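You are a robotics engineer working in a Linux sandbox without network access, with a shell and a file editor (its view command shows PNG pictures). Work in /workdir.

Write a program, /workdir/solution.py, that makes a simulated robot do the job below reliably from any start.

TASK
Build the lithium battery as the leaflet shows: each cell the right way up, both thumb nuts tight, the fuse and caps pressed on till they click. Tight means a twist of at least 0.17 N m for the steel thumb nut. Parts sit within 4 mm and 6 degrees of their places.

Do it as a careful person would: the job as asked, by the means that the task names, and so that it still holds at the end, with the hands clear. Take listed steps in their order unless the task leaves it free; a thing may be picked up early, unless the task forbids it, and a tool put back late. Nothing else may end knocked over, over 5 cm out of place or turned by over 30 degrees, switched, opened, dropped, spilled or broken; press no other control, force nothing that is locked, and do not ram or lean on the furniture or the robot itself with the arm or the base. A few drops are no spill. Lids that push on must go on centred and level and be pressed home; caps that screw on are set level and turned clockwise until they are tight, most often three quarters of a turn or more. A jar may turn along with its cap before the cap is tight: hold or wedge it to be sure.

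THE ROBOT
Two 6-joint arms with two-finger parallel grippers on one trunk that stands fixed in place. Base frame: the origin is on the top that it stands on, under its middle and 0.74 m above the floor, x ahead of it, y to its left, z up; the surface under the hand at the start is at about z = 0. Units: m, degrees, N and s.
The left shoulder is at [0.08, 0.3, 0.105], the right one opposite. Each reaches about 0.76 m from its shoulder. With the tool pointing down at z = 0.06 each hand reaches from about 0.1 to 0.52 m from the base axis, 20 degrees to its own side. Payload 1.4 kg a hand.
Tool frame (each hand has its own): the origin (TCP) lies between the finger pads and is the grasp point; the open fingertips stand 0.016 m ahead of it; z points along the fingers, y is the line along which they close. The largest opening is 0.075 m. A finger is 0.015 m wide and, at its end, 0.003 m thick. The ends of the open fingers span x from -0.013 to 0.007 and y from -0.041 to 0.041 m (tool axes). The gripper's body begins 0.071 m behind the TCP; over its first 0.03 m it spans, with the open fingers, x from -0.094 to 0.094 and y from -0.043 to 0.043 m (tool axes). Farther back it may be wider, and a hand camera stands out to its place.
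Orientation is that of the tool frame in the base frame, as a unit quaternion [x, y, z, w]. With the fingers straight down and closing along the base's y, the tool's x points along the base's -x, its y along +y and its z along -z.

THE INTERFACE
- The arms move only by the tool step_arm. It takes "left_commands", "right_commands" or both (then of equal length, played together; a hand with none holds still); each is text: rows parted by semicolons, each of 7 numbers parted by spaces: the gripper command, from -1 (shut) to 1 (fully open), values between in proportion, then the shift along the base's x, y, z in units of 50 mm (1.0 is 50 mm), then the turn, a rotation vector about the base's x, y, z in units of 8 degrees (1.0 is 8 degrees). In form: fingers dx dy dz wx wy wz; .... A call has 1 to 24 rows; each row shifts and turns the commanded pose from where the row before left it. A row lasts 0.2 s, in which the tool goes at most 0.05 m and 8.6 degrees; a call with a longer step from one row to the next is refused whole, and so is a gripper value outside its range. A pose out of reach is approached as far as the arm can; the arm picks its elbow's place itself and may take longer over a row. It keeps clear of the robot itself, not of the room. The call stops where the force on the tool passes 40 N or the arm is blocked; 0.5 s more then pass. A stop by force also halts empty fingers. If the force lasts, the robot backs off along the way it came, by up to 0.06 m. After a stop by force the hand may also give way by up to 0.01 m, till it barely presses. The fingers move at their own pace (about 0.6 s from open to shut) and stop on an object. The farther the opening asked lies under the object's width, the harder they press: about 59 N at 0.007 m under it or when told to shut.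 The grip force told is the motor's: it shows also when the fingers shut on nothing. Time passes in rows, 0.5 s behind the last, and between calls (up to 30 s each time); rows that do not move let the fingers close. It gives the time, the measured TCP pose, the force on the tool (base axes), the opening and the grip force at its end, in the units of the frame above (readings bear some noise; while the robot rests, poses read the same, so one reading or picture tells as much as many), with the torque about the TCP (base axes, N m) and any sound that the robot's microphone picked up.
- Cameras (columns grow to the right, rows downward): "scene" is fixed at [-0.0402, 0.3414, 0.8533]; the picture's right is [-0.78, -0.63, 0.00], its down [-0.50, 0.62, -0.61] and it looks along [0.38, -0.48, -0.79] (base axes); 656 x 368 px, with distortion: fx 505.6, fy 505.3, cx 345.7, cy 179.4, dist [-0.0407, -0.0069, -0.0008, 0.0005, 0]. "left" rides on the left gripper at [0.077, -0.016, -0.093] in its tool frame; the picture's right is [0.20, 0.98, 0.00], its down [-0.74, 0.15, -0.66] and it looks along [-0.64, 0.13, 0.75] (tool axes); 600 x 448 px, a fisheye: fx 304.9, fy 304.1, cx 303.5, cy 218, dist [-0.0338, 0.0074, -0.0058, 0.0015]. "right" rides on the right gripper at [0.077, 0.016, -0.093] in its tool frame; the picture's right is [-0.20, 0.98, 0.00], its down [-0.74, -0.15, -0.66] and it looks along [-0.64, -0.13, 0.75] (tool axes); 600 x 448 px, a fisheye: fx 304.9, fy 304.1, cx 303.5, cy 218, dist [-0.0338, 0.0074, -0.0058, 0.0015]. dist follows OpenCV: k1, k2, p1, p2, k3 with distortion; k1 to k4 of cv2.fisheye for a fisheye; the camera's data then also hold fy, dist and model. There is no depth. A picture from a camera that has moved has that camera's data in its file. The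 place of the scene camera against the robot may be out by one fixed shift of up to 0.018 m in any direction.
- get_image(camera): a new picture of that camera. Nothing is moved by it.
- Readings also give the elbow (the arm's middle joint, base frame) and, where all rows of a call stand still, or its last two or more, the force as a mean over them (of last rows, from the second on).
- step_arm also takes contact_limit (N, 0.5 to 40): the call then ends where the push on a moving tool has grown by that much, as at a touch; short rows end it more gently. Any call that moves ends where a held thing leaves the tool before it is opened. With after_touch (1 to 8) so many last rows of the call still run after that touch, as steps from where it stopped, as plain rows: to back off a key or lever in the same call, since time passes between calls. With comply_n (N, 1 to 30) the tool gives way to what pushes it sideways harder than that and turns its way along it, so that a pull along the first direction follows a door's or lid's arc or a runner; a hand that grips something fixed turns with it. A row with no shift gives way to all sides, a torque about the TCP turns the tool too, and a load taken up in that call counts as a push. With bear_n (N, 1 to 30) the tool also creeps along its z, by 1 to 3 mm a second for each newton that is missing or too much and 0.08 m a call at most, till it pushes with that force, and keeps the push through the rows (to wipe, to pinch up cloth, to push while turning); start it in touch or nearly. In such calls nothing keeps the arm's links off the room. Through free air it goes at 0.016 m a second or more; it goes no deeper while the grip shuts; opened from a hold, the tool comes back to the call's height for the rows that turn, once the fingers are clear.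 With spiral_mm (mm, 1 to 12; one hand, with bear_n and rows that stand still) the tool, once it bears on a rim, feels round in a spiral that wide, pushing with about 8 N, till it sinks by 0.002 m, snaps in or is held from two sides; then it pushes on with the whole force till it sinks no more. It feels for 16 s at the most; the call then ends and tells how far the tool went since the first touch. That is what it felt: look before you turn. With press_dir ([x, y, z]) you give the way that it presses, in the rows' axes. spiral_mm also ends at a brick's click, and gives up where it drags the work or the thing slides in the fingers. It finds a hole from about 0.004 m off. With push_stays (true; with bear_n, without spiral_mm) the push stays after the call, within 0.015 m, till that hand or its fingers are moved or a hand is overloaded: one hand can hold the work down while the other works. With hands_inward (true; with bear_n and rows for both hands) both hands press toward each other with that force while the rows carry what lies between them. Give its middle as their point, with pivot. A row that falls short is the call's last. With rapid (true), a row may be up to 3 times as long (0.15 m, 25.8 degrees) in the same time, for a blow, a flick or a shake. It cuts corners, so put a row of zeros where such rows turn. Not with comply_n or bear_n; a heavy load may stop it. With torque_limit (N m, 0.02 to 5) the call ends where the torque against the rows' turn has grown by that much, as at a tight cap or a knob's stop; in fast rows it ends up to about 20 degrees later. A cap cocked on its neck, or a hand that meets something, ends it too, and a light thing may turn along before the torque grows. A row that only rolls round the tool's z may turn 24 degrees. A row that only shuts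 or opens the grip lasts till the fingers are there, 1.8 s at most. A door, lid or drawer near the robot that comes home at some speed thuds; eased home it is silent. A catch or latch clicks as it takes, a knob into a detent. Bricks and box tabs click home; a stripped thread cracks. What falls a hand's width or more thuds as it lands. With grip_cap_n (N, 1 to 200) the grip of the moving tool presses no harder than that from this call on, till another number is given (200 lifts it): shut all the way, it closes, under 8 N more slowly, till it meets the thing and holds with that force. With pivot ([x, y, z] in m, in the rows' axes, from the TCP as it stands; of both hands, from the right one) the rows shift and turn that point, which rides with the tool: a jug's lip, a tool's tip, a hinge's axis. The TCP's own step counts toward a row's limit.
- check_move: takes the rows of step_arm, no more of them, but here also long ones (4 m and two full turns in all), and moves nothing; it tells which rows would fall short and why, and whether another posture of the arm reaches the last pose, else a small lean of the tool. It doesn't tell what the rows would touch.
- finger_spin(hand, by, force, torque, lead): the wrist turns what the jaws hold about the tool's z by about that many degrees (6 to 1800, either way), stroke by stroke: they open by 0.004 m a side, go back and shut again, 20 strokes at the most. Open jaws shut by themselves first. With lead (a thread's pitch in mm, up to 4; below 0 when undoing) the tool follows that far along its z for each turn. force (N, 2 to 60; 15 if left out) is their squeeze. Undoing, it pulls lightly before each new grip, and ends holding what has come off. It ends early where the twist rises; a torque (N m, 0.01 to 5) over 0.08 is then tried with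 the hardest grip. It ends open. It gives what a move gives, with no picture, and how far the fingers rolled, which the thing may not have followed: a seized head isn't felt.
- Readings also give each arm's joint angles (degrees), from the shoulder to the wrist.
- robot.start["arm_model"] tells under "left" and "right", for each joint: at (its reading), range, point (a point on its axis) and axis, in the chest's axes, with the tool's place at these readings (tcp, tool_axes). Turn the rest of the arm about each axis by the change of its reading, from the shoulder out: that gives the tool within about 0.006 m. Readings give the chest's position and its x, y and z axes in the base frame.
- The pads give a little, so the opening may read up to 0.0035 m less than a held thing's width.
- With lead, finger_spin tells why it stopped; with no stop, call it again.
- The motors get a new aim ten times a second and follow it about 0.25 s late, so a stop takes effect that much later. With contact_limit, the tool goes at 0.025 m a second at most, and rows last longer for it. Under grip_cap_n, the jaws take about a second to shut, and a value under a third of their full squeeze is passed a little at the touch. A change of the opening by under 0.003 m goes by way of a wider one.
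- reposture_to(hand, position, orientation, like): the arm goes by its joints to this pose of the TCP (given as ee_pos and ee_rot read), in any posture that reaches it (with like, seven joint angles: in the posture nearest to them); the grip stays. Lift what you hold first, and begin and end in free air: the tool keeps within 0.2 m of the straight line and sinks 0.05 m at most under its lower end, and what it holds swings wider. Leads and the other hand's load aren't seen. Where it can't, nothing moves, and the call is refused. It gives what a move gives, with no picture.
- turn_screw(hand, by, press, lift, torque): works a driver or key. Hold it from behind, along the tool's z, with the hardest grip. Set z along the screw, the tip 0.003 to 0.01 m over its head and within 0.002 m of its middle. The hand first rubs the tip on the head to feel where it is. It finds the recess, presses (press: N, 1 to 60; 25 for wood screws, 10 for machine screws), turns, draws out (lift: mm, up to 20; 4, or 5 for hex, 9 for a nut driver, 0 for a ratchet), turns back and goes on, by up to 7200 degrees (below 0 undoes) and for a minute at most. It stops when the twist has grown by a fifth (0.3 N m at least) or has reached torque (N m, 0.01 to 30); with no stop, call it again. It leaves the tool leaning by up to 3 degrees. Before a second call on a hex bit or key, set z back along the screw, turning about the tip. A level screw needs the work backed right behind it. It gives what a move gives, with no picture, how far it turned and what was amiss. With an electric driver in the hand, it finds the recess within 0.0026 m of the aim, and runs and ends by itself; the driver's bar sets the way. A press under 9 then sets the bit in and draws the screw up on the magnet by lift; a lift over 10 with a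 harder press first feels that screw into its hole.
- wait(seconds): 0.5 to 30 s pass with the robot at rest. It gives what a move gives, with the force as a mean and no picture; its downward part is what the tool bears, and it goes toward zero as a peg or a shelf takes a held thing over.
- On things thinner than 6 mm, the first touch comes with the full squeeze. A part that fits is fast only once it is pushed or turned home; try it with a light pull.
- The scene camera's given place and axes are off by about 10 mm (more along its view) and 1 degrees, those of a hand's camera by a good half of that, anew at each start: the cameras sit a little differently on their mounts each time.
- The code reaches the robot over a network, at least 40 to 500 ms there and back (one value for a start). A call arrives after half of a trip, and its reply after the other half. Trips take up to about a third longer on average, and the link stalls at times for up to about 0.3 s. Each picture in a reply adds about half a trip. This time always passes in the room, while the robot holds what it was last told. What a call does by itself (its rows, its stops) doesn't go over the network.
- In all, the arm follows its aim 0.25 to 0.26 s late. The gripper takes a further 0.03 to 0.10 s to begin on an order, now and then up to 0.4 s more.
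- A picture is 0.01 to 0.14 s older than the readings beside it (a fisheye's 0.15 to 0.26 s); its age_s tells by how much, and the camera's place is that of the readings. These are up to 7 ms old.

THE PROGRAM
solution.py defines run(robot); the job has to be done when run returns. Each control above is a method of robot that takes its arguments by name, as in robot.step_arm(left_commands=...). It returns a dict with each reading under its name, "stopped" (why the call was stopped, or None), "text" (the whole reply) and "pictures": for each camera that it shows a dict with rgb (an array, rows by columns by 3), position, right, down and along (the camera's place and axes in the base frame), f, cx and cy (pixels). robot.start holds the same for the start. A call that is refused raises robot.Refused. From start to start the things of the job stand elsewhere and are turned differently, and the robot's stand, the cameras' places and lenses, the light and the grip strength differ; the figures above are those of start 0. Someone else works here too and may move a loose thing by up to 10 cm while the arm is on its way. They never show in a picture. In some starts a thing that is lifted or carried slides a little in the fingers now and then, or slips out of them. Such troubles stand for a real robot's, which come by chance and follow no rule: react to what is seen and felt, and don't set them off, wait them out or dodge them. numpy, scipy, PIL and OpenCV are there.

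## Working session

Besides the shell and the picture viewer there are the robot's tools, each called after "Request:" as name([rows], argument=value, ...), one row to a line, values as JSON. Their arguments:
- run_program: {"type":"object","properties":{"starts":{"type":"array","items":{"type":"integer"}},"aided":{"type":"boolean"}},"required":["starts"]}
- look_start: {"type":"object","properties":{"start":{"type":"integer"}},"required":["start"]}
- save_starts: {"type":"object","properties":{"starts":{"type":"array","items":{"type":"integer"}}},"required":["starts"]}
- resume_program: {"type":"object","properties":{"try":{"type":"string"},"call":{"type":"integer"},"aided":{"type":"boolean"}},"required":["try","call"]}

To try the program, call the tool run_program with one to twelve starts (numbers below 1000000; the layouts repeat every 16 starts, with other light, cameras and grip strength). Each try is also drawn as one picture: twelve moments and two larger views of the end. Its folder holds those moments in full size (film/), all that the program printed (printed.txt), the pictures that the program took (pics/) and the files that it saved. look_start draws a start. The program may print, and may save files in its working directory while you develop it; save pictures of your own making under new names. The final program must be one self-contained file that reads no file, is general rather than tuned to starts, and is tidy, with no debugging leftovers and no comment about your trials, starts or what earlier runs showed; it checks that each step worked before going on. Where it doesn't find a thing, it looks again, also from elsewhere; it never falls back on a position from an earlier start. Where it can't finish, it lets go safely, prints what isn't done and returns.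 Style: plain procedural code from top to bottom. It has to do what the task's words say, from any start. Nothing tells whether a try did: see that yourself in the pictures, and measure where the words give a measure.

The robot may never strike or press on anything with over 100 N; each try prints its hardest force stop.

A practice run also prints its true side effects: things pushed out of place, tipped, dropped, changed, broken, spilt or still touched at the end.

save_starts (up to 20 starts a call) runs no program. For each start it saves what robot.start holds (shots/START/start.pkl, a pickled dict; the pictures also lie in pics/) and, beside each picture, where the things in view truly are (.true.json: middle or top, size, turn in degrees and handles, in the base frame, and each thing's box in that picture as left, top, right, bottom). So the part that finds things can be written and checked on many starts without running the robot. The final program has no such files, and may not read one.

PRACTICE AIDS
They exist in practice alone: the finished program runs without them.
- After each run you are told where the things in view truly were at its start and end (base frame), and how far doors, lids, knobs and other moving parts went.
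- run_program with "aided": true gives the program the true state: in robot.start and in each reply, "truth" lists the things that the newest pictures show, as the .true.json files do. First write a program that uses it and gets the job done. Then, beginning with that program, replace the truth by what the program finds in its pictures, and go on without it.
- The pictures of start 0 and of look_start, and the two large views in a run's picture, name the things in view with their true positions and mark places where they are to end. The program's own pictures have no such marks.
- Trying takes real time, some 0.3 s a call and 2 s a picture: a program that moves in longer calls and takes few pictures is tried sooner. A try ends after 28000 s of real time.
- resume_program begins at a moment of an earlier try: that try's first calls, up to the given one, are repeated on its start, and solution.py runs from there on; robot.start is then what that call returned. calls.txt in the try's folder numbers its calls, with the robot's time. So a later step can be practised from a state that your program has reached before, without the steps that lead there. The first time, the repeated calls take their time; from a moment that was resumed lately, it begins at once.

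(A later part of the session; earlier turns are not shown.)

View /workdir/runs/038_start58/film.png

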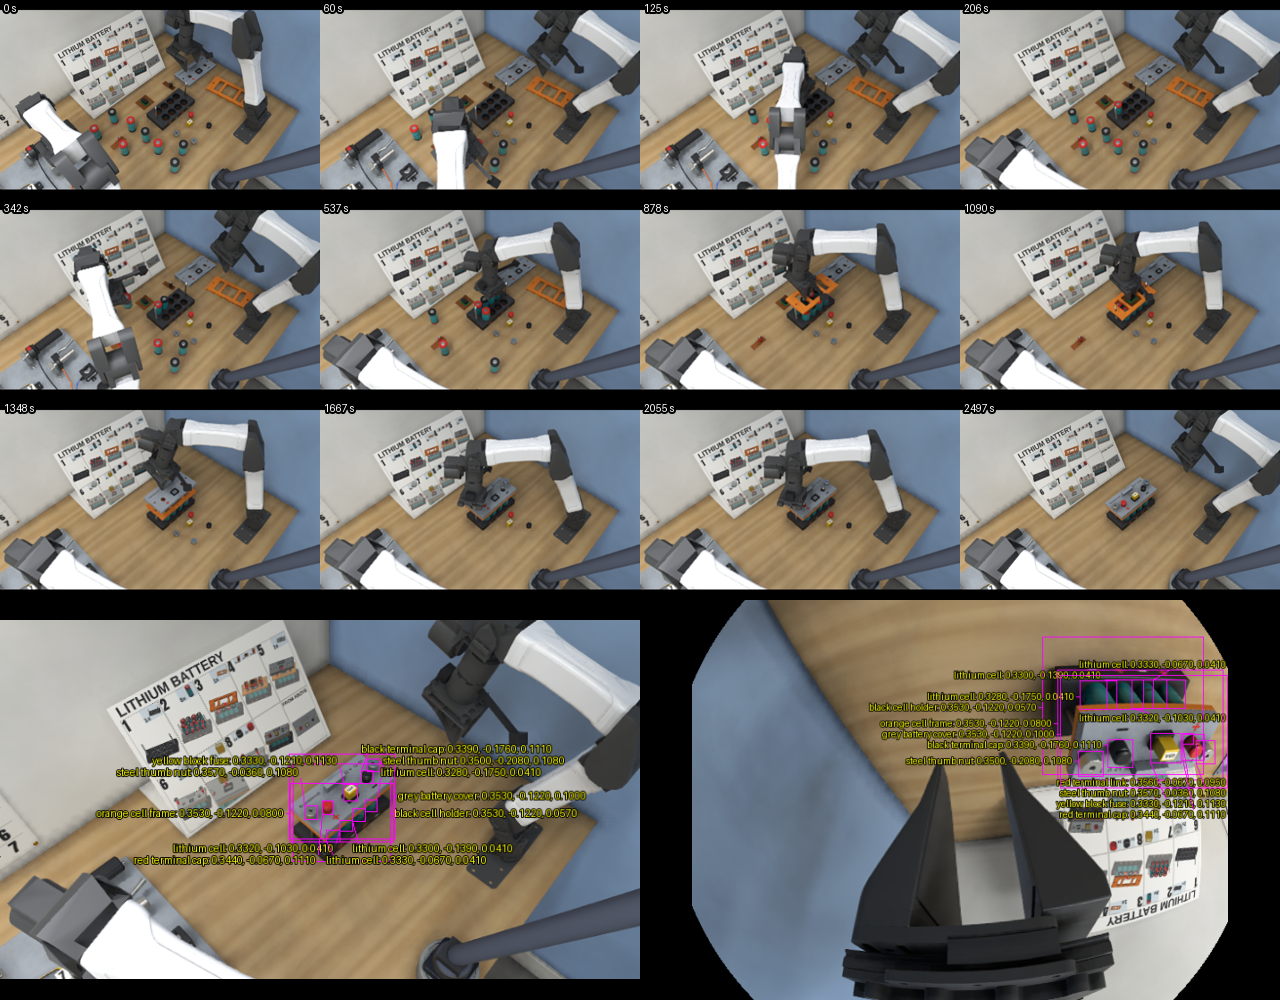

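```bash
cd /workdir && cut -c1-150 runs/038_start48/out.txt | grep -v "next_aim  @\|TEXT.*stopped in\|approach True\|reach_for True\|enter True\|push_home True\|leave True"
```

```text
  survey True [('holder', 365, -89), ('frame', 263, -357), ('cover', 446, -327), ('plus cell', 444, 46), ('minus cell', 398, 100), ('plus cell', 367, 
# begin plus cell call 27 pic 12 t 64 cpu 18
  pick True plus cell left c0.99 tilt-16 w30.9 [-0.2  0.   0.7  0.1  0.7 -0.5] @39
    height_over 8.9 [-0.5 -0.2  8.7 -0.1  0.6  0.2] @53
    height_over 0.4 [-0.6  0.   0.3  0.3 -0.   0.3] @55
# begin minus cell call 59 pic 25 t 115 cpu 21
  pick True minus cell left c1.33 tilt-16 w31.0 [ 0.2  0.  -1.   0.   0.3 -0.1] @71
    height_over 6.7 [-1.8 -0.3  6.4 -0.2  1.3  0.1] @85
    height_over 0.7 [-1.4 -0.6  0.6  0.2  0.2  0. ] @87
# begin plus cell call 91 pic 38 t 165 cpu 26
  pick True plus cell left c0.89 tilt10 w30.8 [-0.6  0.1 -0.8 -0.  -0.  -0.2] @102
    height_over 5.4 [-0.1 -0.9  5.1 -1.1 -0.7  0.3] @111
    height_over -0.1 [ 0.4 -0.4 -0.2  0.2 -0.2  0.6] @113
# begin plus cell call 117 pic 48 t 213 cpu 31
  pick True plus cell right c1.25 tilt10 w30.6 [-0.5 -0.1 -1.7 -0.  -0.7 -0.1] @131
    height_over 10.0 [-0.6 -0.6  9.7 -0.9  0.6  0.2] @140
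    height_over 0.1 [-0.8 -0.3 -0.  -0.1  0.4 -0.2] @142
# begin minus cell call 146 pic 58 t 266 cpu 36
  pick True minus cell right c1.04 tilt-0 w30.7 [-0.5 -0.  -1.6 -0.  -0.3 -0. ] @159
    height_over 19.5 [ 1.9 -0.  19.4  0.1 -0.3 -0.1] @171
    next_aim [-1.5 -1. ] @171
    height_over 19.6 [-1.1 -3.4 19.4 -0.5 -0.5 -0.3] @181
    next_aim [1.5 1. ] @181
    height_over 19.5 [ 3.2  0.5 19.5 -0.1 -0.2 -0.1] @185
    next_aim [-1.5  2. ] @185
    height_over 12.1 [-0.3  0.6 12.1 -0.1 -0.3  0.2] @193
    height_over 0.2 [ 0.1  0.3  0.1 -0.4  0.1  0.2] @195
# begin minus cell call 199 pic 81 t 363 cpu 44
  pick True minus cell left c1.32 tilt-16 w30.9 [-0.5 -0.2 -0.6  0.1  0.2 -0.6] @213
    height_over 3.9 [-0.7  0.1  3.6 -0.4  1.2  0.1] @223
    height_over 0.1 [-0.4 -0.1  0.   0.2  0.2  0.5] @225
# begin plus cell call 229 pic 92 t 419 cpu 52
  pick True plus cell right c1.08 tilt-0 w30.9 [-0.4  0.   1.4  0.   0.6 -0. ] @243
    height_over 15.5 [ 0.   0.2 15.4  0.2 -0.1 -0. ] @256
    height_over 0.3 [ 0.1  0.1  0.2 -0.2 -0.3 -0.1] @258
# begin minus cell call 262 pic 104 t 496 cpu 70
  pick True minus cell right c1.28 tilt-16 w30.9 [ 1.4 -0.   0.2 -0.   0.3  0.3] @274
    height_over 12.0 [-0.6 -0.1 11.8  0.7  0.4  0.1] @285
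    height_over -0.0 [ 0.3 -0.7 -0.1 -0.2 -0.1 -0.1] @287
# begin frame call 291 pic 115 t 549 cpu 76
  pick True frame right c1.61 tilt-8 w11.6 [-0.2 -0.   0.2 -0.2  0.5 -0. ] @302
    height_over 30.6 [-1.4  0.6 29.2  0.6  0.6 -0.1] @310
    height_over 0.3 [-1.2  0.6  0.2 -0.  -0.1  0.1] @312
# begin wide link call 316 pic 125 t 604 cpu 82
  pick True wide link right c1.33 tilt-8 w27.3 [-0.7  0.1 -0.4 -0.   0.1 -0.1] @326
    height_over 1.6 [ 0.8  0.2  1.  -0.6 -0.5  0. ] @336
    height_over 0.7 [ 0.1  0.6  0.6 -0.1  0.1  0.3] @338
# begin red link call 342 pic 136 t 660 cpu 86
  pick True red link left c0.94 tilt-8 w12.3 [ 0.3 -0.   0.9  0.   0.2  0.1] @354
  set_down True @364
  pick True red link right c0.92 tilt-8 w12.8 [ 0.7  0.   0.3 -0.   0.1  0.2] @376
    height_over 7.9 [-2.5  0.8  6.4  0.7  6.2  0. ] @390
    next_aim [-1.5  1. ] @390
    height_over 5.5 [-2.7  0.9  5.4  0.1  0.2  0.1] @396
    height_over 5.1 [-1.9 -0.4  4.8 -0.5 -0.2 -0.3] @398
    height_over 4.9 [-1.9  0.6  4.7 -0.4  0.1 -0.2] @400
    height_over 4.9 [-1.9  0.9  4.7 -0.3  0.1 -0.2] @402
    height_over 4.9 [-1.9  0.9  4.7 -0.3  0.1 -0.2] @402
  push_home False @402
    height_over 4.0 [-0.9  0.9  3.9  0.2  0.   0.1] @417
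    height_over 2.4 [-0.6 -0.1  2.2 -0.3 -0.1 -0.2] @419
# begin black link call 423 pic 169 t 836 cpu 103
  pick True black link left c1.04 tilt-24 w12.7 [0.7 0.4 0.7 0.  0.4 0.2] @434
  set_down True @444
  pick True black link right c1.02 tilt-16 w12.5 [ 0.6  0.1  0.6 -0.   0.4  0.2] @456
    height_over 2.5 [-0.5  0.8  2.3  0.3  0.5 -0.1] @468
    height_over 0.0 [-0.4  0.5 -0.  -0.  -0.2 -0.2] @470
# begin cover call 474 pic 188 t 947 cpu 115
  pick True cover right c1.06 tilt10 w12.4 [-0.6  0.3 -1.9  0.1 -0.2  0.2] @486
  glance True @492
    height_over 20.5 [ 4.7 -0.4 17.6 -1.  -1.4  0. ] @499
    next_aim [-1.  1.] @500
    height_over 22.9 [ 4.9 -1.  19.6 -0.3 -2.   0.3] @508
    next_aim [ 2.  -1.5] @509
    height_over 23.2 [ 6.5 -3.3 21.1 -0.4 -1.2 -0.1] @513
    next_aim [-1.5 -2.5] @514
    height_over 21.1 [ 2.8 -3.2 18.1 -0.8 -1.6  0.2] @522
    height_over 17.3 [-1.7  2.5 15.2  1.8 -0.5 -0.4] @524
    height_over 17.1 [-1.2  2.6 14.8  1.8  0.6  0. ] @526
    height_over 16.5 [-1.4  1.6 14.5  1.6  0.5  0.1] @528
    height_over 16.5 [-1.4  1.6 14.5  1.6  0.5  0.1] @528
  push_home False @528
  glance True @535
    height_over 21.5 [ 5.3 -0.9 18.5 -0.8 -1.6 -0.1] @542
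    next_aim [-1.  1.] @543
    height_over 23.9 [ 4.7 -0.5 20.9 -0.2 -1.8  0.4] @551
    next_aim [ 2.  -1.5] @552
    height_over 23.4 [ 6.5 -2.7 20.9 -0.5 -1.4 -0.2] @556
    next_aim [-1.5 -2.5] @557
    height_over 21.9 [ 2.8 -4.8 18.9 -0.5 -1.7  0.2] @563
    next_aim [2.  2.5] @564
    height_over 21.5 [ 6.8  0.9 18.6 -0.7 -1.5  0.1] @574
    next_aim [-3.5  0.5] @575
    height_over 22.9 [ 1.1 -0.8 19.4 -0.3 -2.1  0.2] @579
    height_over 18.5 [-2.8  2.  15.7  2.3  0.7 -0.2] @581
    height_over 17.2 [-2.3 -0.2 15.   1.6  0.6 -0. ] @583
    height_over 16.6 [-1.9 -2.  14.6  1.5  0.6  0.2] @585
    height_over 16.6 [-1.9 -2.  14.6  1.5  0.6  0.2] @585
  push_home False @585
  set_down True @598
  free_hand None @599
  search True @599
  pick True cover right c1.16 tilt20 w12.4 [ 0.1  0.  -2.3  0.  -0.5 -0.1] @610
  glance True @617
    height_over 20.9 [ 4.1 -0.  17.8 -0.8 -1.6  0. ] @624
    height_over 16.3 [-1.5  2.6 15.   1.7 -0.1 -0.6] @626
    height_over 16.8 [-1.6  2.6 14.5  1.6  0.7 -0.2] @628
    height_over 16.1 [-1.2  1.  14.   1.2  0.8  0. ] @630
    height_over 16.1 [-1.2  1.  14.   1.2  0.8  0. ] @630
  push_home False @630
  glance True @637
    height_over 20.9 [ 3.7 -0.6 18.1 -0.9 -1.4 -0.4] @644
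    height_over 18.2 [-1.   2.6 15.6  1.7  0.9 -0.6] @646
    height_over 17.1 [-1.3  1.4 14.6  1.5  0.8 -0.3] @648
    height_over 16.4 [-1.7  0.7 14.   1.3  0.9 -0.2] @650
    height_over 16.4 [-1.7  0.7 14.   1.3  0.9 -0.2] @650
  push_home False @650
  set_down True @663
  free_hand None @664
  search True @664
  pick True cover right c1.20 tilt-16 w12.5 [-0.1 -0.4  0.5 -0.  -0.1  0.1] @675
  glance True @682
    height_over 20.7 [ 2.9 -1.5 18.9 -0.9 -0.8  0.2] @687
    height_over 17.5 [ 1.4  2.4 14.8  2.3  0.6 -0.2] @689
    height_over 17.0 [ 1.4  2.  14.6  2.   0.6 -0.3] @691
    height_over 16.5 [ 1.4  0.5 14.2  1.7  0.6 -0.3] @693
    height_over 16.5 [ 1.4  0.5 14.2  1.7  0.6 -0.3] @693
  push_home False @693
  glance True @700
    height_over 22.7 [ 2.2 -0.4 21.3 -0.5 -0.7  0.1] @709
    height_over 18.1 [ 0.2  2.7 16.2  2.4 -0.  -0. ] @711
    height_over 17.9 [ 2.  -0.7 16.   1.8  0.3 -0.3] @713
    height_over 17.6 [ 1.3 -0.3 15.8  1.7  0.3 -0.3] @715
    height_over 17.6 [ 1.3 -0.3 15.8  1.7  0.3 -0.3] @715
  push_home False @715
  set_down True @728
  free_hand None @729
  search True @729
  pick True cover right c1.23 tilt-24 w12.5 [ 0.1 -0.5 -1.3  0.  -0.1 -0.1] @741
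  glance True @748
    height_over 21.4 [ 2.5 -1.9 18.5 -0.8 -1.5  0.2] @753
    height_over 17.4 [-1.7  2.1 15.7  2.1 -0.1 -0. ] @755
    height_over 17.3 [-1.  -0.  15.5  1.7  0.4 -0.1] @757
    height_over 16.8 [-1.1  0.4 15.2  1.7 -0.2 -0.2] @759
    height_over 16.8 [-1.1  0.4 15.2  1.7 -0.2 -0.2] @759
  push_home False @759
  glance True @766
    height_over 24.1 [ 3.1 -2.1 22.3 -0.3 -1.   0.2] @771
    next_aim [-1.  1.] @771
    height_over 23.7 [ 2.7  0.3 21.6 -0.5 -1.2 -0.1] @775
    height_over 17.3 [-0.3  3.1 15.6  2.1 -0.1 -0.5] @777
    height_over 17.4 [ 0.8  0.6 15.6  1.7  0.3 -0.6] @779
    height_over 16.6 [ 1.6 -0.8 15.2  1.4  0.2 -0.7] @781
    height_over 16.6 [ 1.6 -0.8 15.2  1.4  0.2 -0.7] @781
  push_home False @781
  set_down True @793
  free_hand None @794
  search True @794
  pick True cover right c1.46 tilt-32 w12.5 [ 0.  -0.4 -1.1  0.1 -0.4  0.2] @804
  approach False @804
  approach False @805
  set_down True @816
  free_hand None @817
  search True @817
  pick True cover right c1.64 tilt10 w12.4 [-0.5  0.1 -0.2  0.  -0.6 -0.1] @828
  glance True @836
    height_over 21.4 [ 5.2 -1.1 17.8 -0.8 -2.   0. ] @843
    next_aim [-1.  1.] @844
    height_over 23.7 [ 3.   1.3 21.3 -0.1 -1.5  0.5] @850
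    height_over 17.4 [-1.   2.9 15.2  2.4 -0.2 -0.5] @852
    height_over 16.8 [-0.9 -0.4 14.8  1.7  0.5  0.2] @854
    height_over 15.8 [ 0.1 -1.3 14.3  1.6  0.2  0.5] @856
    height_over 15.8 [ 0.1 -1.3 14.3  1.6  0.2  0.5] @856
  push_home False @856
  glance True @863
    height_over 20.9 [ 3.5  1.  18.6 -0.6 -1.2  0.1] @868
    height_over 18.3 [-1.9  3.8 15.1  2.   1.1 -0.1] @870
    height_over 17.1 [-0.9  1.6 14.6  1.5  0.9 -0.1] @872
    height_over 17.0 [-1.3  1.8 14.3  1.7  0.9 -0. ] @874
    height_over 17.0 [-1.3  1.8 14.3  1.7  0.9 -0. ] @874
  push_home False @874
  set_down True @887
  free_hand None @888
  search True @888
  pick True cover right c1.29 tilt-0 w12.4 [-1.3 -0.4 -1.1  0.  -0.1  0.4] @902
  set_down True @912
  pick True cover right c1.29 tilt-16 w51.5 [ 1.1  0.1 -1.4 -0.1  0.  -0.1] @926
  glance False @930
  approach False @930
  glance False @935
  approach False @935
  set_down True @947
  free_hand None @948
  search True @948
A cover could not be put in.
Not done: cover, nuts, fuse, caps
# end call 949 pic 366 t 2011 cpu 184
```

```bash
cd /workdir && cut -c1-150 runs/038_start52/out.txt | grep -v "next_aim  @\|TEXT.*stopped in\|approach True\|reach_for True\|enter True\|push_home True\|leave True"
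```

```text
  survey True [('holder', 357, -48), ('frame', 234, -277), ('cover', 461, -303), ('plus cell', 403, 114), ('minus cell', 392, 169), ('plus cell', 339,
# begin plus cell call 29 pic 13 t 65 cpu 19
  pick True plus cell left c0.93 tilt-8 w31.0 [-0.3  0.  -0.6 -0.   0.1  0.1] @42
    height_over 9.2 [-0.7 -0.7  8.9  0.1  0.8  0. ] @56
    height_over -0.3 [ 0.4 -1.4 -0.3 -0.2 -0.1 -0. ] @58
# begin minus cell call 62 pic 26 t 116 cpu 22
  STOP@72 stopped in row 12 (left hand): the held thing left the tool; the commanded pose is now the measured one
  pick False minus cell left c1.20 tilt-16 w0.0  @73
  free_hand None @77
  search True @78
  pick True minus cell left c1.40 tilt-24 w30.6 [-0.8  0.2 -0.5 -0.1 -0.3  0.7] @88
    height_over 6.9 [-1.1 -0.5  6.6 -0.6  1.1 -0.2] @102
    height_over 0.6 [-0.  -0.4  0.6 -0.1  0.2  0.2] @104
# begin plus cell call 108 pic 44 t 185 cpu 29
  pick True plus cell left c0.89 tilt10 w30.9 [-0.5  0.2 -1.6 -0.   0.1 -0.1] @120
    height_over 12.7 [ 1.1 -0.2 12.5 -0.3 -0.7  0.3] @129
    height_over -0.9 [ 1.  -0.2 -1.   0.1 -0.4  0.4] @131
# begin minus cell call 135 pic 54 t 244 cpu 40
  pick True minus cell left c1.41 tilt-8 w30.9 [-0.5  0.  -0.3 -0.   0.1  0.1] @148
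    height_over 9.9 [-0.1 -0.3  9.6 -0.9  0.5 -0.1] @163
    height_over 0.1 [ 0.3  0.3  0.  -0.   0.2  0.4] @165
# begin plus cell call 169 pic 67 t 331 cpu 64
  pick True plus cell left c1.24 tilt-16 w31.2 [-1.   0.3 -0.9 -0.1  0.1  0.6] @180
    height_over 1.5 [-0.8 -0.2  1.1 -1.1  1.4 -0.3] @194
    height_over -0.1 [-0.9  0.2 -0.2 -0.   0.3 -0. ] @196
# begin minus cell call 200 pic 80 t 398 cpu 78
  pick True minus cell right c1.53 tilt-24 w30.7 [ 0.9  0.2  0.8 -0.  -0.3  0.3] @210
    height_over 13.2 [-1.  -0.1 13.   0.3  0.5 -0.1] @220
    height_over 0.1 [-0.9 -0.   0.1  0.  -0.1  0.1] @222
# begin plus cell call 226 pic 91 t 448 cpu 87
  pick True plus cell right c1.19 tilt-0 w31.1 [-1.4 -0.  -1.1  0.  -0.5  0. ] @242
    height_over 19.4 [ 2.2  0.2 19.3  0.1 -0.2 -0.2] @254
    next_aim [-1.5 -1. ] @254
    height_over 19.4 [ 2.5 -0.7 19.2 -0.2 -0.7  0. ] @264
    next_aim [1.5 1. ] @264
    height_over 19.3 [ 3.7  0.8 19.2 -0.  -0.2 -0. ] @268
    next_aim [-1.5  2. ] @268
    height_over 14.4 [ 0.2  0.1 14.3  0.1 -0.5 -0.4] @274
    height_over -0.3 [ 0.7 -0.2 -0.4 -0.1 -0.5 -0.2] @276
# begin minus cell call 280 pic 113 t 611 cpu 134
  pick True minus cell left c1.42 tilt-16 w31.0 [ 0.7  0.1  0.1  0.   0.3 -0.1] @292
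    height_over 6.7 [-0.7 -0.5  6.4 -1.   0.9  0.1] @306
    height_over 0.4 [-0.7 -0.2  0.3 -0.1  0.1  0. ] @308
# begin frame call 312 pic 126 t 709 cpu 163
  pick True frame right c1.35 tilt10 w11.7 [-0.6  0.1 -0.6  0.4 -0.2 -0.1] @325
    height_over 36.6 [-2.3 -1.  36.   0.6  0.2 -0.2] @334
    next_aim [-1.  1.] @334
    height_over 36.9 [-2.   2.7 36.7 -0.1  0.1 -0.5] @340
    next_aim [ 2.  -1.5] @340
    height_over 32.5 [-1.  -0.9 31.5 -1.1  0.1 -0.2] @348
    height_over -0.8 [-1.   0.  -1.  -0.2 -0.  -0.3] @350
# begin wide link call 354 pic 143 t 865 cpu 206
  pick True wide link left c1.27 tilt-16 w27.3 [ 0.1  0.  -1.2 -0.   0.3 -0.1] @369
    height_over 2.3 [-0.8  0.8  2.  -0.3  0.3 -0.1] @384
    height_over 1.3 [-0.8 -0.6 -0.7 -3.7 -0.3  0. ] @386
# begin red link call 390 pic 156 t 936 cpu 211
  pick True red link left c1.19 tilt-8 w12.6 [-0.2  0.   0.9 -0.  -0.3  0.2] @404
    height_over 10.8 [-2.5 -1.   9.8 -0.5 -4.3 -0.4] @418
    next_aim [-1.5  1. ] @418
    height_over 11.0 [-1.4  2.4 10.9  0.2 -0.3 -0.1] @428
    next_aim [ 1.5 -1. ] @428
    height_over 18.7 [10.5 -4.3 18.2  0.4 -1.9 -0. ] @438
    next_aim [-1. -2.] @439
    height_over 18.0 [ 0.5  0.5 17.4  1.1 -0.3 -0.1] @449
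    next_aim [1. 2.] @449
    height_over 12.2 [-4.4 -0.9 11.7 -0.6  1.1  0.6] @459
    next_aim [-3.  -0.5] @460
    height_over 10.7 [-1.4 -1.   9.5 -0.2 -6.9 -0.2] @470
    next_aim [3.  0.5] @470
    height_over 10.1 [-0.6 -0.8  8.4  2.7 -2.3  1.2] @480
    next_aim [-1.  3.] @480
    height_over 9.8 [-0.8 -1.   7.9  2.8 -3.3  1.3] @490
    next_aim [ 1. -3.] @490
    height_over 11.6 [-1.9 -1.3  9.4  3.2 -4.1  0.7] @500
    next_aim [-3.5  2. ] @500
    height_over 12.3 [-1.9 -1.3  9.7  3.1 -6.2  0.8] @510
  enter False @510
  approach False @513
  set_down True @525
  free_hand None @526
  search True @526
  pick True red link right c1.07 tilt-16 w12.5 [-0.8  0.  -1.7  0.  -0.8 -0.4] @538
  approach False @540
  approach False @543
  set_down True @555
  free_hand None @556
  search True @556
  pick True red link right c1.24 tilt-24 w12.4 [-1.   0.1 -0.7  0.  -0.   0.1] @568
  approach False @571
  approach False @574
  set_down True @586
  free_hand None @587
  search True @587
  pick True red link left c1.08 tilt-16 w12.6 [-1.   0.   0.1 -0.  -0.3  0. ] @602
  approach False @604
  approach False @607
  set_down True @618
  free_hand None @619
  search True @619
  pick True red link left c1.13 tilt-16 w12.6 [-1.  -0.  -1.6 -0.  -0.1  0.3] @631
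  enter False @643
  approach False @646
  set_down True @658
  free_hand None @659
  search True @659
A red link could not be put in.
Not done: links, cover, nuts, fuse, caps
# end call 661 pic 257 t 1528 cpu 289
```

```bash
cd /workdir && cut -c1-130 runs/038_start53/out.txt | grep -v "next_aim\|TEXT.*stopped in\|approach True\|reach_for True\|enter True\|push_home True\|leave True\|stops so far" | head -150
```

```text
  survey True [('holder', 327, -247), ('frame', 175, -481), ('cover', 423, -475), ('plus cell', 408, 89), ('plus cell', 399, -41),
# begin minus cell call 29 pic 13 t 69 cpu 19
  pick True minus cell right c0.83 tilt-0 w31.2 [-2.3 -0.  -2.  -0.  -0.9 -0. ] @42
    height_over 11.7 [ 0.7  1.  11.5  0.4 -0.5 -0.5] @56
    height_over -0.8 [ 0.  -0.  -0.9 -0.2 -0.2 -0.2] @58
# begin plus cell call 62 pic 26 t 122 cpu 22
  pick True plus cell right c1.13 tilt-0 w30.9 [-1.3  0.1 -2.5 -0.  -0.4 -0. ] @72
    height_over 9.3 [ 0.5 -1.1  9.  -1.  -0.4 -0.3] @87
    height_over 0.1 [-0.4 -0.7 -0.1 -0.  -0.6 -0.1] @89
# begin minus cell call 93 pic 39 t 171 cpu 26
  pick True minus cell right c1.03 tilt-0 w30.8 [-1.5  0.  -1.2 -0.  -0.   0. ] @103
    height_over 12.4 [ 0.  -0.7 12.1 -1.  -0.7 -0.1] @117
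    height_over 0.5 [-0.3 -0.1  0.4  0.  -0.2  0. ] @119
# begin plus cell call 123 pic 52 t 221 cpu 30
  pick True plus cell right c1.03 tilt-0 w31.0 [-1.5  0.  -1.  -0.   0.1  0. ] @134
    height_over 12.9 [ 0.3  0.3 12.8  0.1 -0.5 -0.4] @148
    height_over -0.1 [-0.9 -0.3 -0.2 -0.5 -0.1 -0. ] @150
# begin minus cell call 154 pic 65 t 275 cpu 37
  pick True minus cell right c1.16 tilt-0 w30.9 [-1.5  0.  -2.  -0.   0.2  0. ] @166
    height_over 12.6 [ 1.4 -1.1 12.4 -0.5 -0.8 -0.1] @180
    height_over -0.5 [ 0.4 -0.  -0.6  0.3 -0.5 -0.2] @182
# begin plus cell call 186 pic 78 t 333 cpu 42
  pick True plus cell right c1.10 tilt-0 w31.2 [-1.2  0.1 -1.6 -0.  -0.2  0. ] @196
    height_over 11.9 [-0.1  0.3 11.8  0.3 -0.2  0.2] @211
    height_over 2.0 [ 0.2 -0.3  1.8 -0.6 -0.5 -0.4] @213
# begin minus cell call 217 pic 91 t 408 cpu 62
  pick True minus cell right c1.11 tilt-0 w30.9 [-1.6  0.3 -0.8 -0.  -0.6  0. ] @231
    height_over 10.9 [ 0.9  0.1 10.9  0.1 -0.3  0.3] @246
    height_over -0.4 [ 0.7  0.1 -0.5 -0.3 -0.3  0.6] @248
# begin plus cell call 252 pic 104 t 477 cpu 75
  pick True plus cell left c1.09 tilt-0 w31.2 [-0.4  0.2 -1.6 -0.1 -0.4 -0. ] @269
  set_down True @278
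  pick True plus cell right c1.09 tilt-0 w30.9 [-0.3 -0.  -0.3  0.   0.5 -0. ] @290
    height_over 12.9 [ 0.7 -0.1 12.9  0.1 -0.3 -0.3] @305
    height_over -0.5 [ 0.6 -0.2 -0.6 -0.3 -0.4  0.2] @307
# begin frame call 311 pic 124 t 619 cpu 109
  pick True frame right c1.57 tilt-16 w11.6 [-0.7 -0.  -1.1 -0.2 -0.6  0.2] @327
    height_over 31.4 [ 1.3 -0.8 30.2 -0.5 -0.6  0.1] @341
    height_over 0.4 [-0.9 -0.4  0.3  0.1 -0.  -0.4] @343
# begin wide link call 347 pic 137 t 696 cpu 117
  pick True wide link right c1.08 tilt-16 w15.3 [-0.7  0.1 -0.6 -0.  -0.3  0.7] @359
    height_over 2.3 [-1.1  1.   1.7  0.7  0.5 -0.4] @374
    height_over 0.9 [-1.  -0.2  0.5 -0.4  0.5 -0.2] @376
# begin red link call 380 pic 150 t 753 cpu 121
  pick True red link right c0.97 tilt-8 w13.1 [-1.9 -0.1 -1.3  0.  -1.2 -0.2] @390
    height_over 1.4 [ 0.3 -0.9  0.7 -0.5 -2.2 -0. ] @398
    height_over -0.1 [ 0.3 -0.6 -0.3  0.3 -0.3 -0. ] @400
# begin black link call 404 pic 160 t 804 cpu 125
  pick True black link right c0.98 tilt10 w12.7 [-1.8  0.5 -1.1 -0.  -0.8  0.1] @415
    height_over 11.0 [-0.5  1.  10.5 -0.8 -0.7 -0.1] @431
    height_over 15.0 [-1.6  1.  13.5 -1.7 -4.1 -0.7] @441
    height_over 14.0 [-1.5  0.9 12.6 -1.6 -4.   0.3] @451
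    height_over 13.8 [-1.1  0.8 12.5 -1.4 -3.1 -0.4] @461
  STOP@470 stopped in row 7 (right hand): the force on the tool passed its limit at 41 N (the readings are from after the stop); t
    height_over 19.7 [-0.6  0.4 19.3  0.3  1.3  0. ] @471
  STOP@480 stopped in row 2 (right hand): the force on the tool passed its limit at 44 N (the readings are from after the stop); t
    height_over 20.1 [-0.7  0.3 19.7  0.8  0.  -0.6] @481
    height_over 20.4 [-0.4  1.  19.7  0.9  1.2 -0.4] @491
  STOP@494 stopped in row 2 (right hand): the force on the tool passed its limit at 44 N (the readings are from after the stop); t
    height_over 19.9 [-0.9  1.2 19.9  0.1 -0.  -0.3] @501
  STOP@508 stopped in row 4 (right hand): the force on the tool passed its limit at 41 N (the readings are from after the stop); t
    height_over 20.8 [-0.4  0.9 20.   1.3  1.2 -0.8] @511
  STOP@518 stopped in row 2 (right hand): the force on the tool passed its limit at 41 N (the readings are from after the stop); t
    height_over 20.2 [-0.6  1.1 19.9  0.5  0.2 -0.9] @521
  enter False @521
    height_over 3.9 [ 0.7 -0.7  3.5 -0.5 -1.3  0.1] @536
    height_over 1.7 [-0.9  1.5  0.7  1.6  1.8 -0. ] @538
# begin cover call 542 pic 225 t 1201 cpu 146
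  pick True cover right c0.89 tilt-0 w12.4 [ 0.3 -0.3 -1.7 -0.1  0.6 -0.2] @556
  glance True @564
    height_over 22.5 [-2.7  3.8 19.5  1.5  1.2 -0.5] @575
    height_over 22.1 [-1.7  5.1 19.5  1.4  1.   0.2] @580
    height_over 22.5 [ 1.8  4.4 19.5  1.8  1.1  0.1] @585
    height_over 22.9 [-1.8  1.7 20.1  1.6  1.   0.1] @596
    height_over 16.3 [ 2.  -2.4 14.5 -2.1 -0.2  0. ] @598
    height_over 16.1 [ 2.6 -2.2 14.3 -2.  -0.2  0. ] @600
    height_over 15.7 [ 2.3 -2.2 13.9 -1.8 -0.2  0.1] @602
    height_over 15.7 [ 2.3 -2.2 13.9 -1.8 -0.2  0.1] @602
  push_home False @602
  glance True @609
    height_over 22.9 [-1.6  6.  19.9  1.9  1.1 -0.1] @614
    height_over 23.2 [-1.9  4.8 20.6  1.4  1.   0.3] @625
    height_over 21.1 [ 0.5  3.7 18.   1.9  1.1 -0.3] @632
    height_over 16.7 [ 2.8 -1.8 14.7 -2.1 -0.3 -0.1] @634
    height_over 16.4 [ 2.7 -1.9 14.4 -2.2 -0.3  0. ] @636
    height_over 15.8 [ 3.2 -1.9 13.9 -2.  -0.3  0.1] @638
    height_over 15.8 [ 3.2 -1.9 13.9 -2.  -0.3  0.1] @638
  push_home False @638
  set_down True @649
  free_hand None @650
  search True @650
  pick True cover right c0.89 tilt-0 w12.5 [-0.3  0.3 -1.9  0.1 -1.3  0.2] @661
  glance True @667
    height_over 21.3 [ 2.3  4.7 19.2  1.6 -0.6  0.2] @672
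    height_over 22.1 [-0.7  5.2 20.7  1.  -0.3 -0. ] @677
    height_over 19.7 [ 5.   2.7 18.1  1.6 -0.3  0.1] @684
    height_over 19.9 [-0.1  3.3 17.7  1.9 -0.5  0.1] @695
    height_over 15.8 [-1.8 -1.7 13.4 -2.1 -0.5 -0.3] @697
    height_over 15.4 [-0.6 -1.6 13.  -2.1 -0.5 -0.3] @699
    height_over 15.0 [-0.5 -1.7 12.6 -2.1 -0.6 -0.2] @701
    height_over 15.0 [-0.5 -1.7 12.6 -2.1 -0.6 -0.2] @701
  push_home False @701
  glance True @708
    height_over 21.2 [ 0.9  5.  19.4  1.4 -0.5 -0.3] @713
    height_over 21.7 [-0.3  6.3 19.7  1.5 -0.5 -0.1] @720
    height_over 20.5 [ 4.   3.  18.7  1.7 -0.4 -0.1] @727
    height_over 22.3 [-0.3  2.3 20.4  1.3 -0.6  0.1] @732
    height_over 15.8 [-2.6 -0.7 13.6 -2.2 -0.3 -0.3] @734
    height_over 15.7 [-2.3 -0.9 13.3 -2.4 -0.4 -0.4] @736
    height_over 15.3 [-2.  -0.8 13.  -2.3 -0.4 -0.3] @738
    height_over 15.3 [-2.  -0.8 13.  -2.3 -0.4 -0.3] @738
  push_home False @738
  set_down True @750
  free_hand None @751
  search True @751
  pick True cover right c0.91 tilt-8 w12.4 [-1.8  0.5 -1.1 -0.  -0.1  0. ] @762
  glance True @769
    height_over 22.0 [-0.7  5.5 20.7  1.3  0.2 -0.2] @774
    height_over 21.3 [-2.1  7.  20.   1.4  0.2  0. ] @779
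    height_over 20.0 [ 2.   3.8 18.4  2.   0.1 -0.1] @786
    height_over 15.8 [ 0.9 -0.5 13.9 -1.8 -0.4 -0.1] @788
    height_over 15.4 [ 1.  -0.6 13.6 -1.7 -0.4 -0. ] @790
    height_over 15.1 [ 0.8 -1.  13.  -1.8 -0.4 -0.1] @792
    height_over 15.1 [ 0.8 -1.  13.  -1.8 -0.4 -0.1] @792
  push_home False @792
  glance True @799
    height_over 21.4 [-1.7  6.1 20.2  1.6  0.1 -0.2] @808
    height_over 22.0 [-2.4  7.3 20.6  1.5  0.2 -0.1] @813
    height_over 20.7 [ 1.3  3.8 19.5  1.5 -0.1 -0. ] @818
    height_over 16.2 [ 0.2 -1.1 14.2 -2.2 -0.2  0.1] @820
    height_over 15.9 [-0.2 -1.2 13.8 -2.2 -0.3 -0.1] @822
    height_over 15.6 [ 0.4 -1.3 13.5 -2.  -0.3 -0. ] @824
    height_over 15.6 [ 0.4 -1.3 13.5 -2.  -0.3 -0. ] @824
  push_home False @824
  set_down True @836
  free_hand None @837
  search True @837
  pick True cover right c0.95 tilt10 w12.4 [-1.  -0.4 -1.4 -0.  -0.9  0. ] @848
  glance True @856
    height_over 22.6 [-3.7  4.7 18.8  1.7  1.7 -0.1] @867
    height_over 23.0 [-4.1  4.6 19.7  1.1  1.6  0.1] @872
    height_over 24.0 [-0.9  1.4 20.5  1.4  1.6  0.2] @883
    height_over 21.4 [-4.1  1.6 18.1  1.6  1.4 -0. ] @893
    height_over 16.6 [-0.1 -2.1 14.2 -2.2  0.5 -0.2] @895
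    height_over 16.4 [-0.1 -2.6 14.  -2.3  0.4 -0.4] @897
    height_over 15.7 [ 0.3 -2.5 13.4 -2.3  0.4 -0.4] @899
    height_over 15.7 [ 0.3 -2.5 13.4 -2.3  0.4 -0.4] @899
  push_home False @899
  glance True @906
    height_over 21.4 [-1.4  5.6 18.3  1.6  1.2  0.2] @913
```

```bash
cd /workdir && export OMP_NUM_THREADS=1 && python3 dev/vw.py 038_start48 "[152,153,154,155,156,157,165,166,167,168,186,187]" 4 0.38
```

```text
(no output)
```

View /workdir/v/a.png

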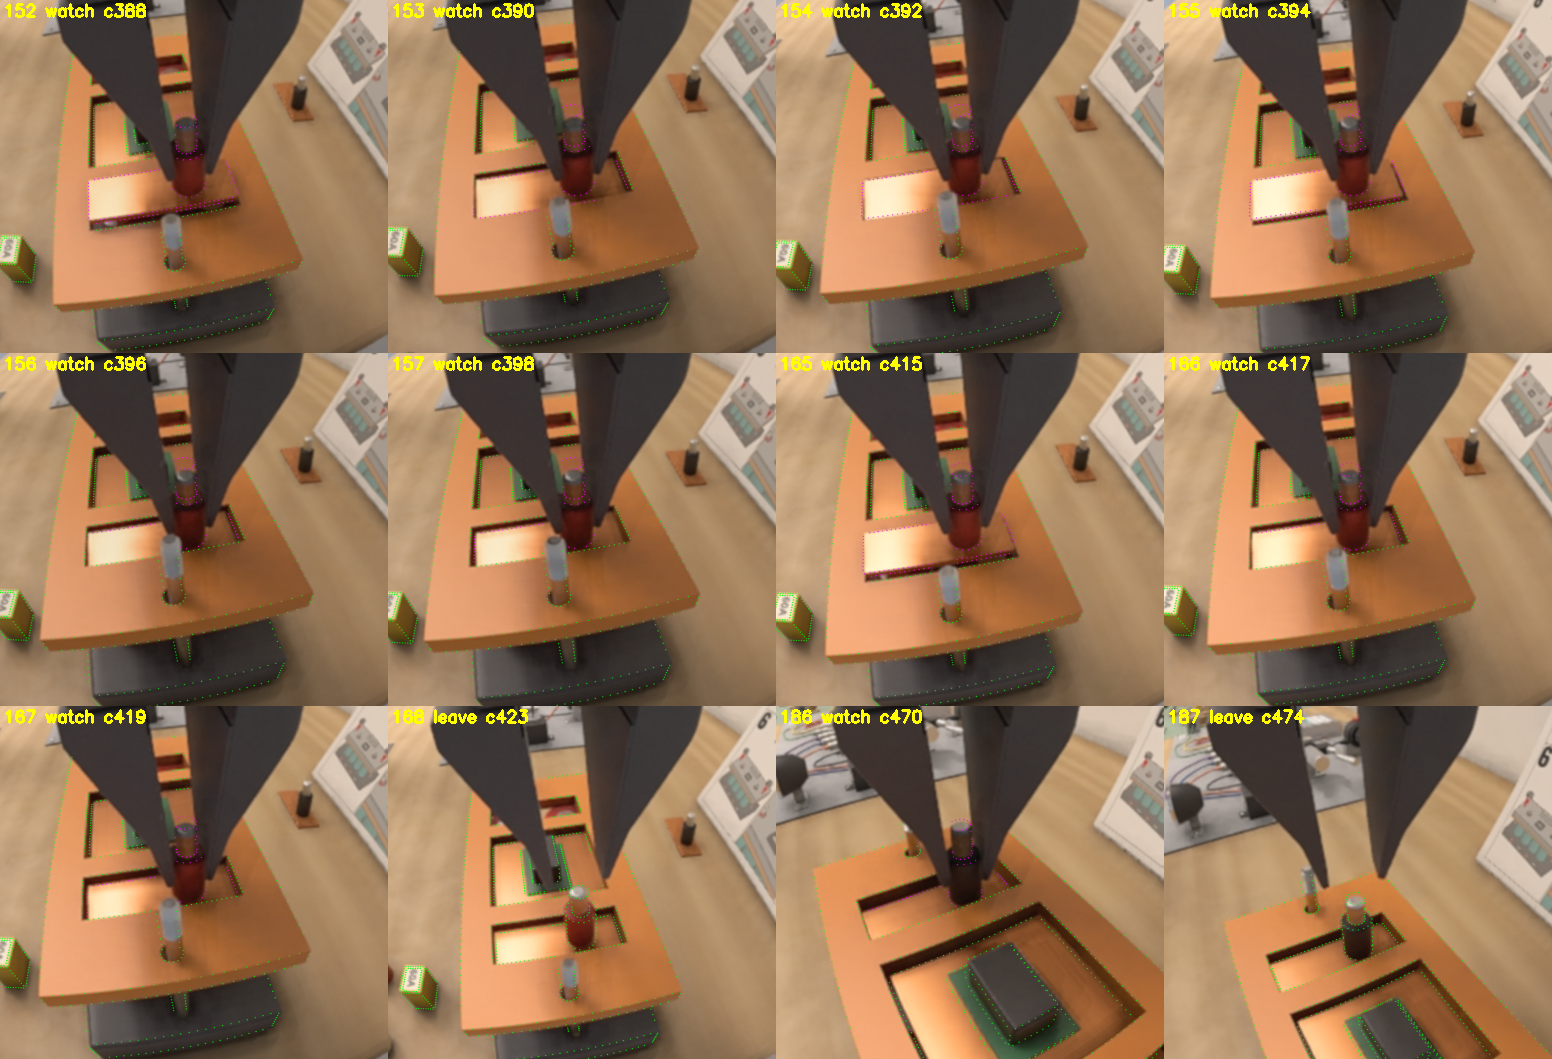

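```bash
cd /workdir && export OMP_NUM_THREADS=1 && CROP=170,430,60,300 python3 dev/vw.py 038_start52 "range(160,176)" 4 0.5
```

```text
(no output)
```

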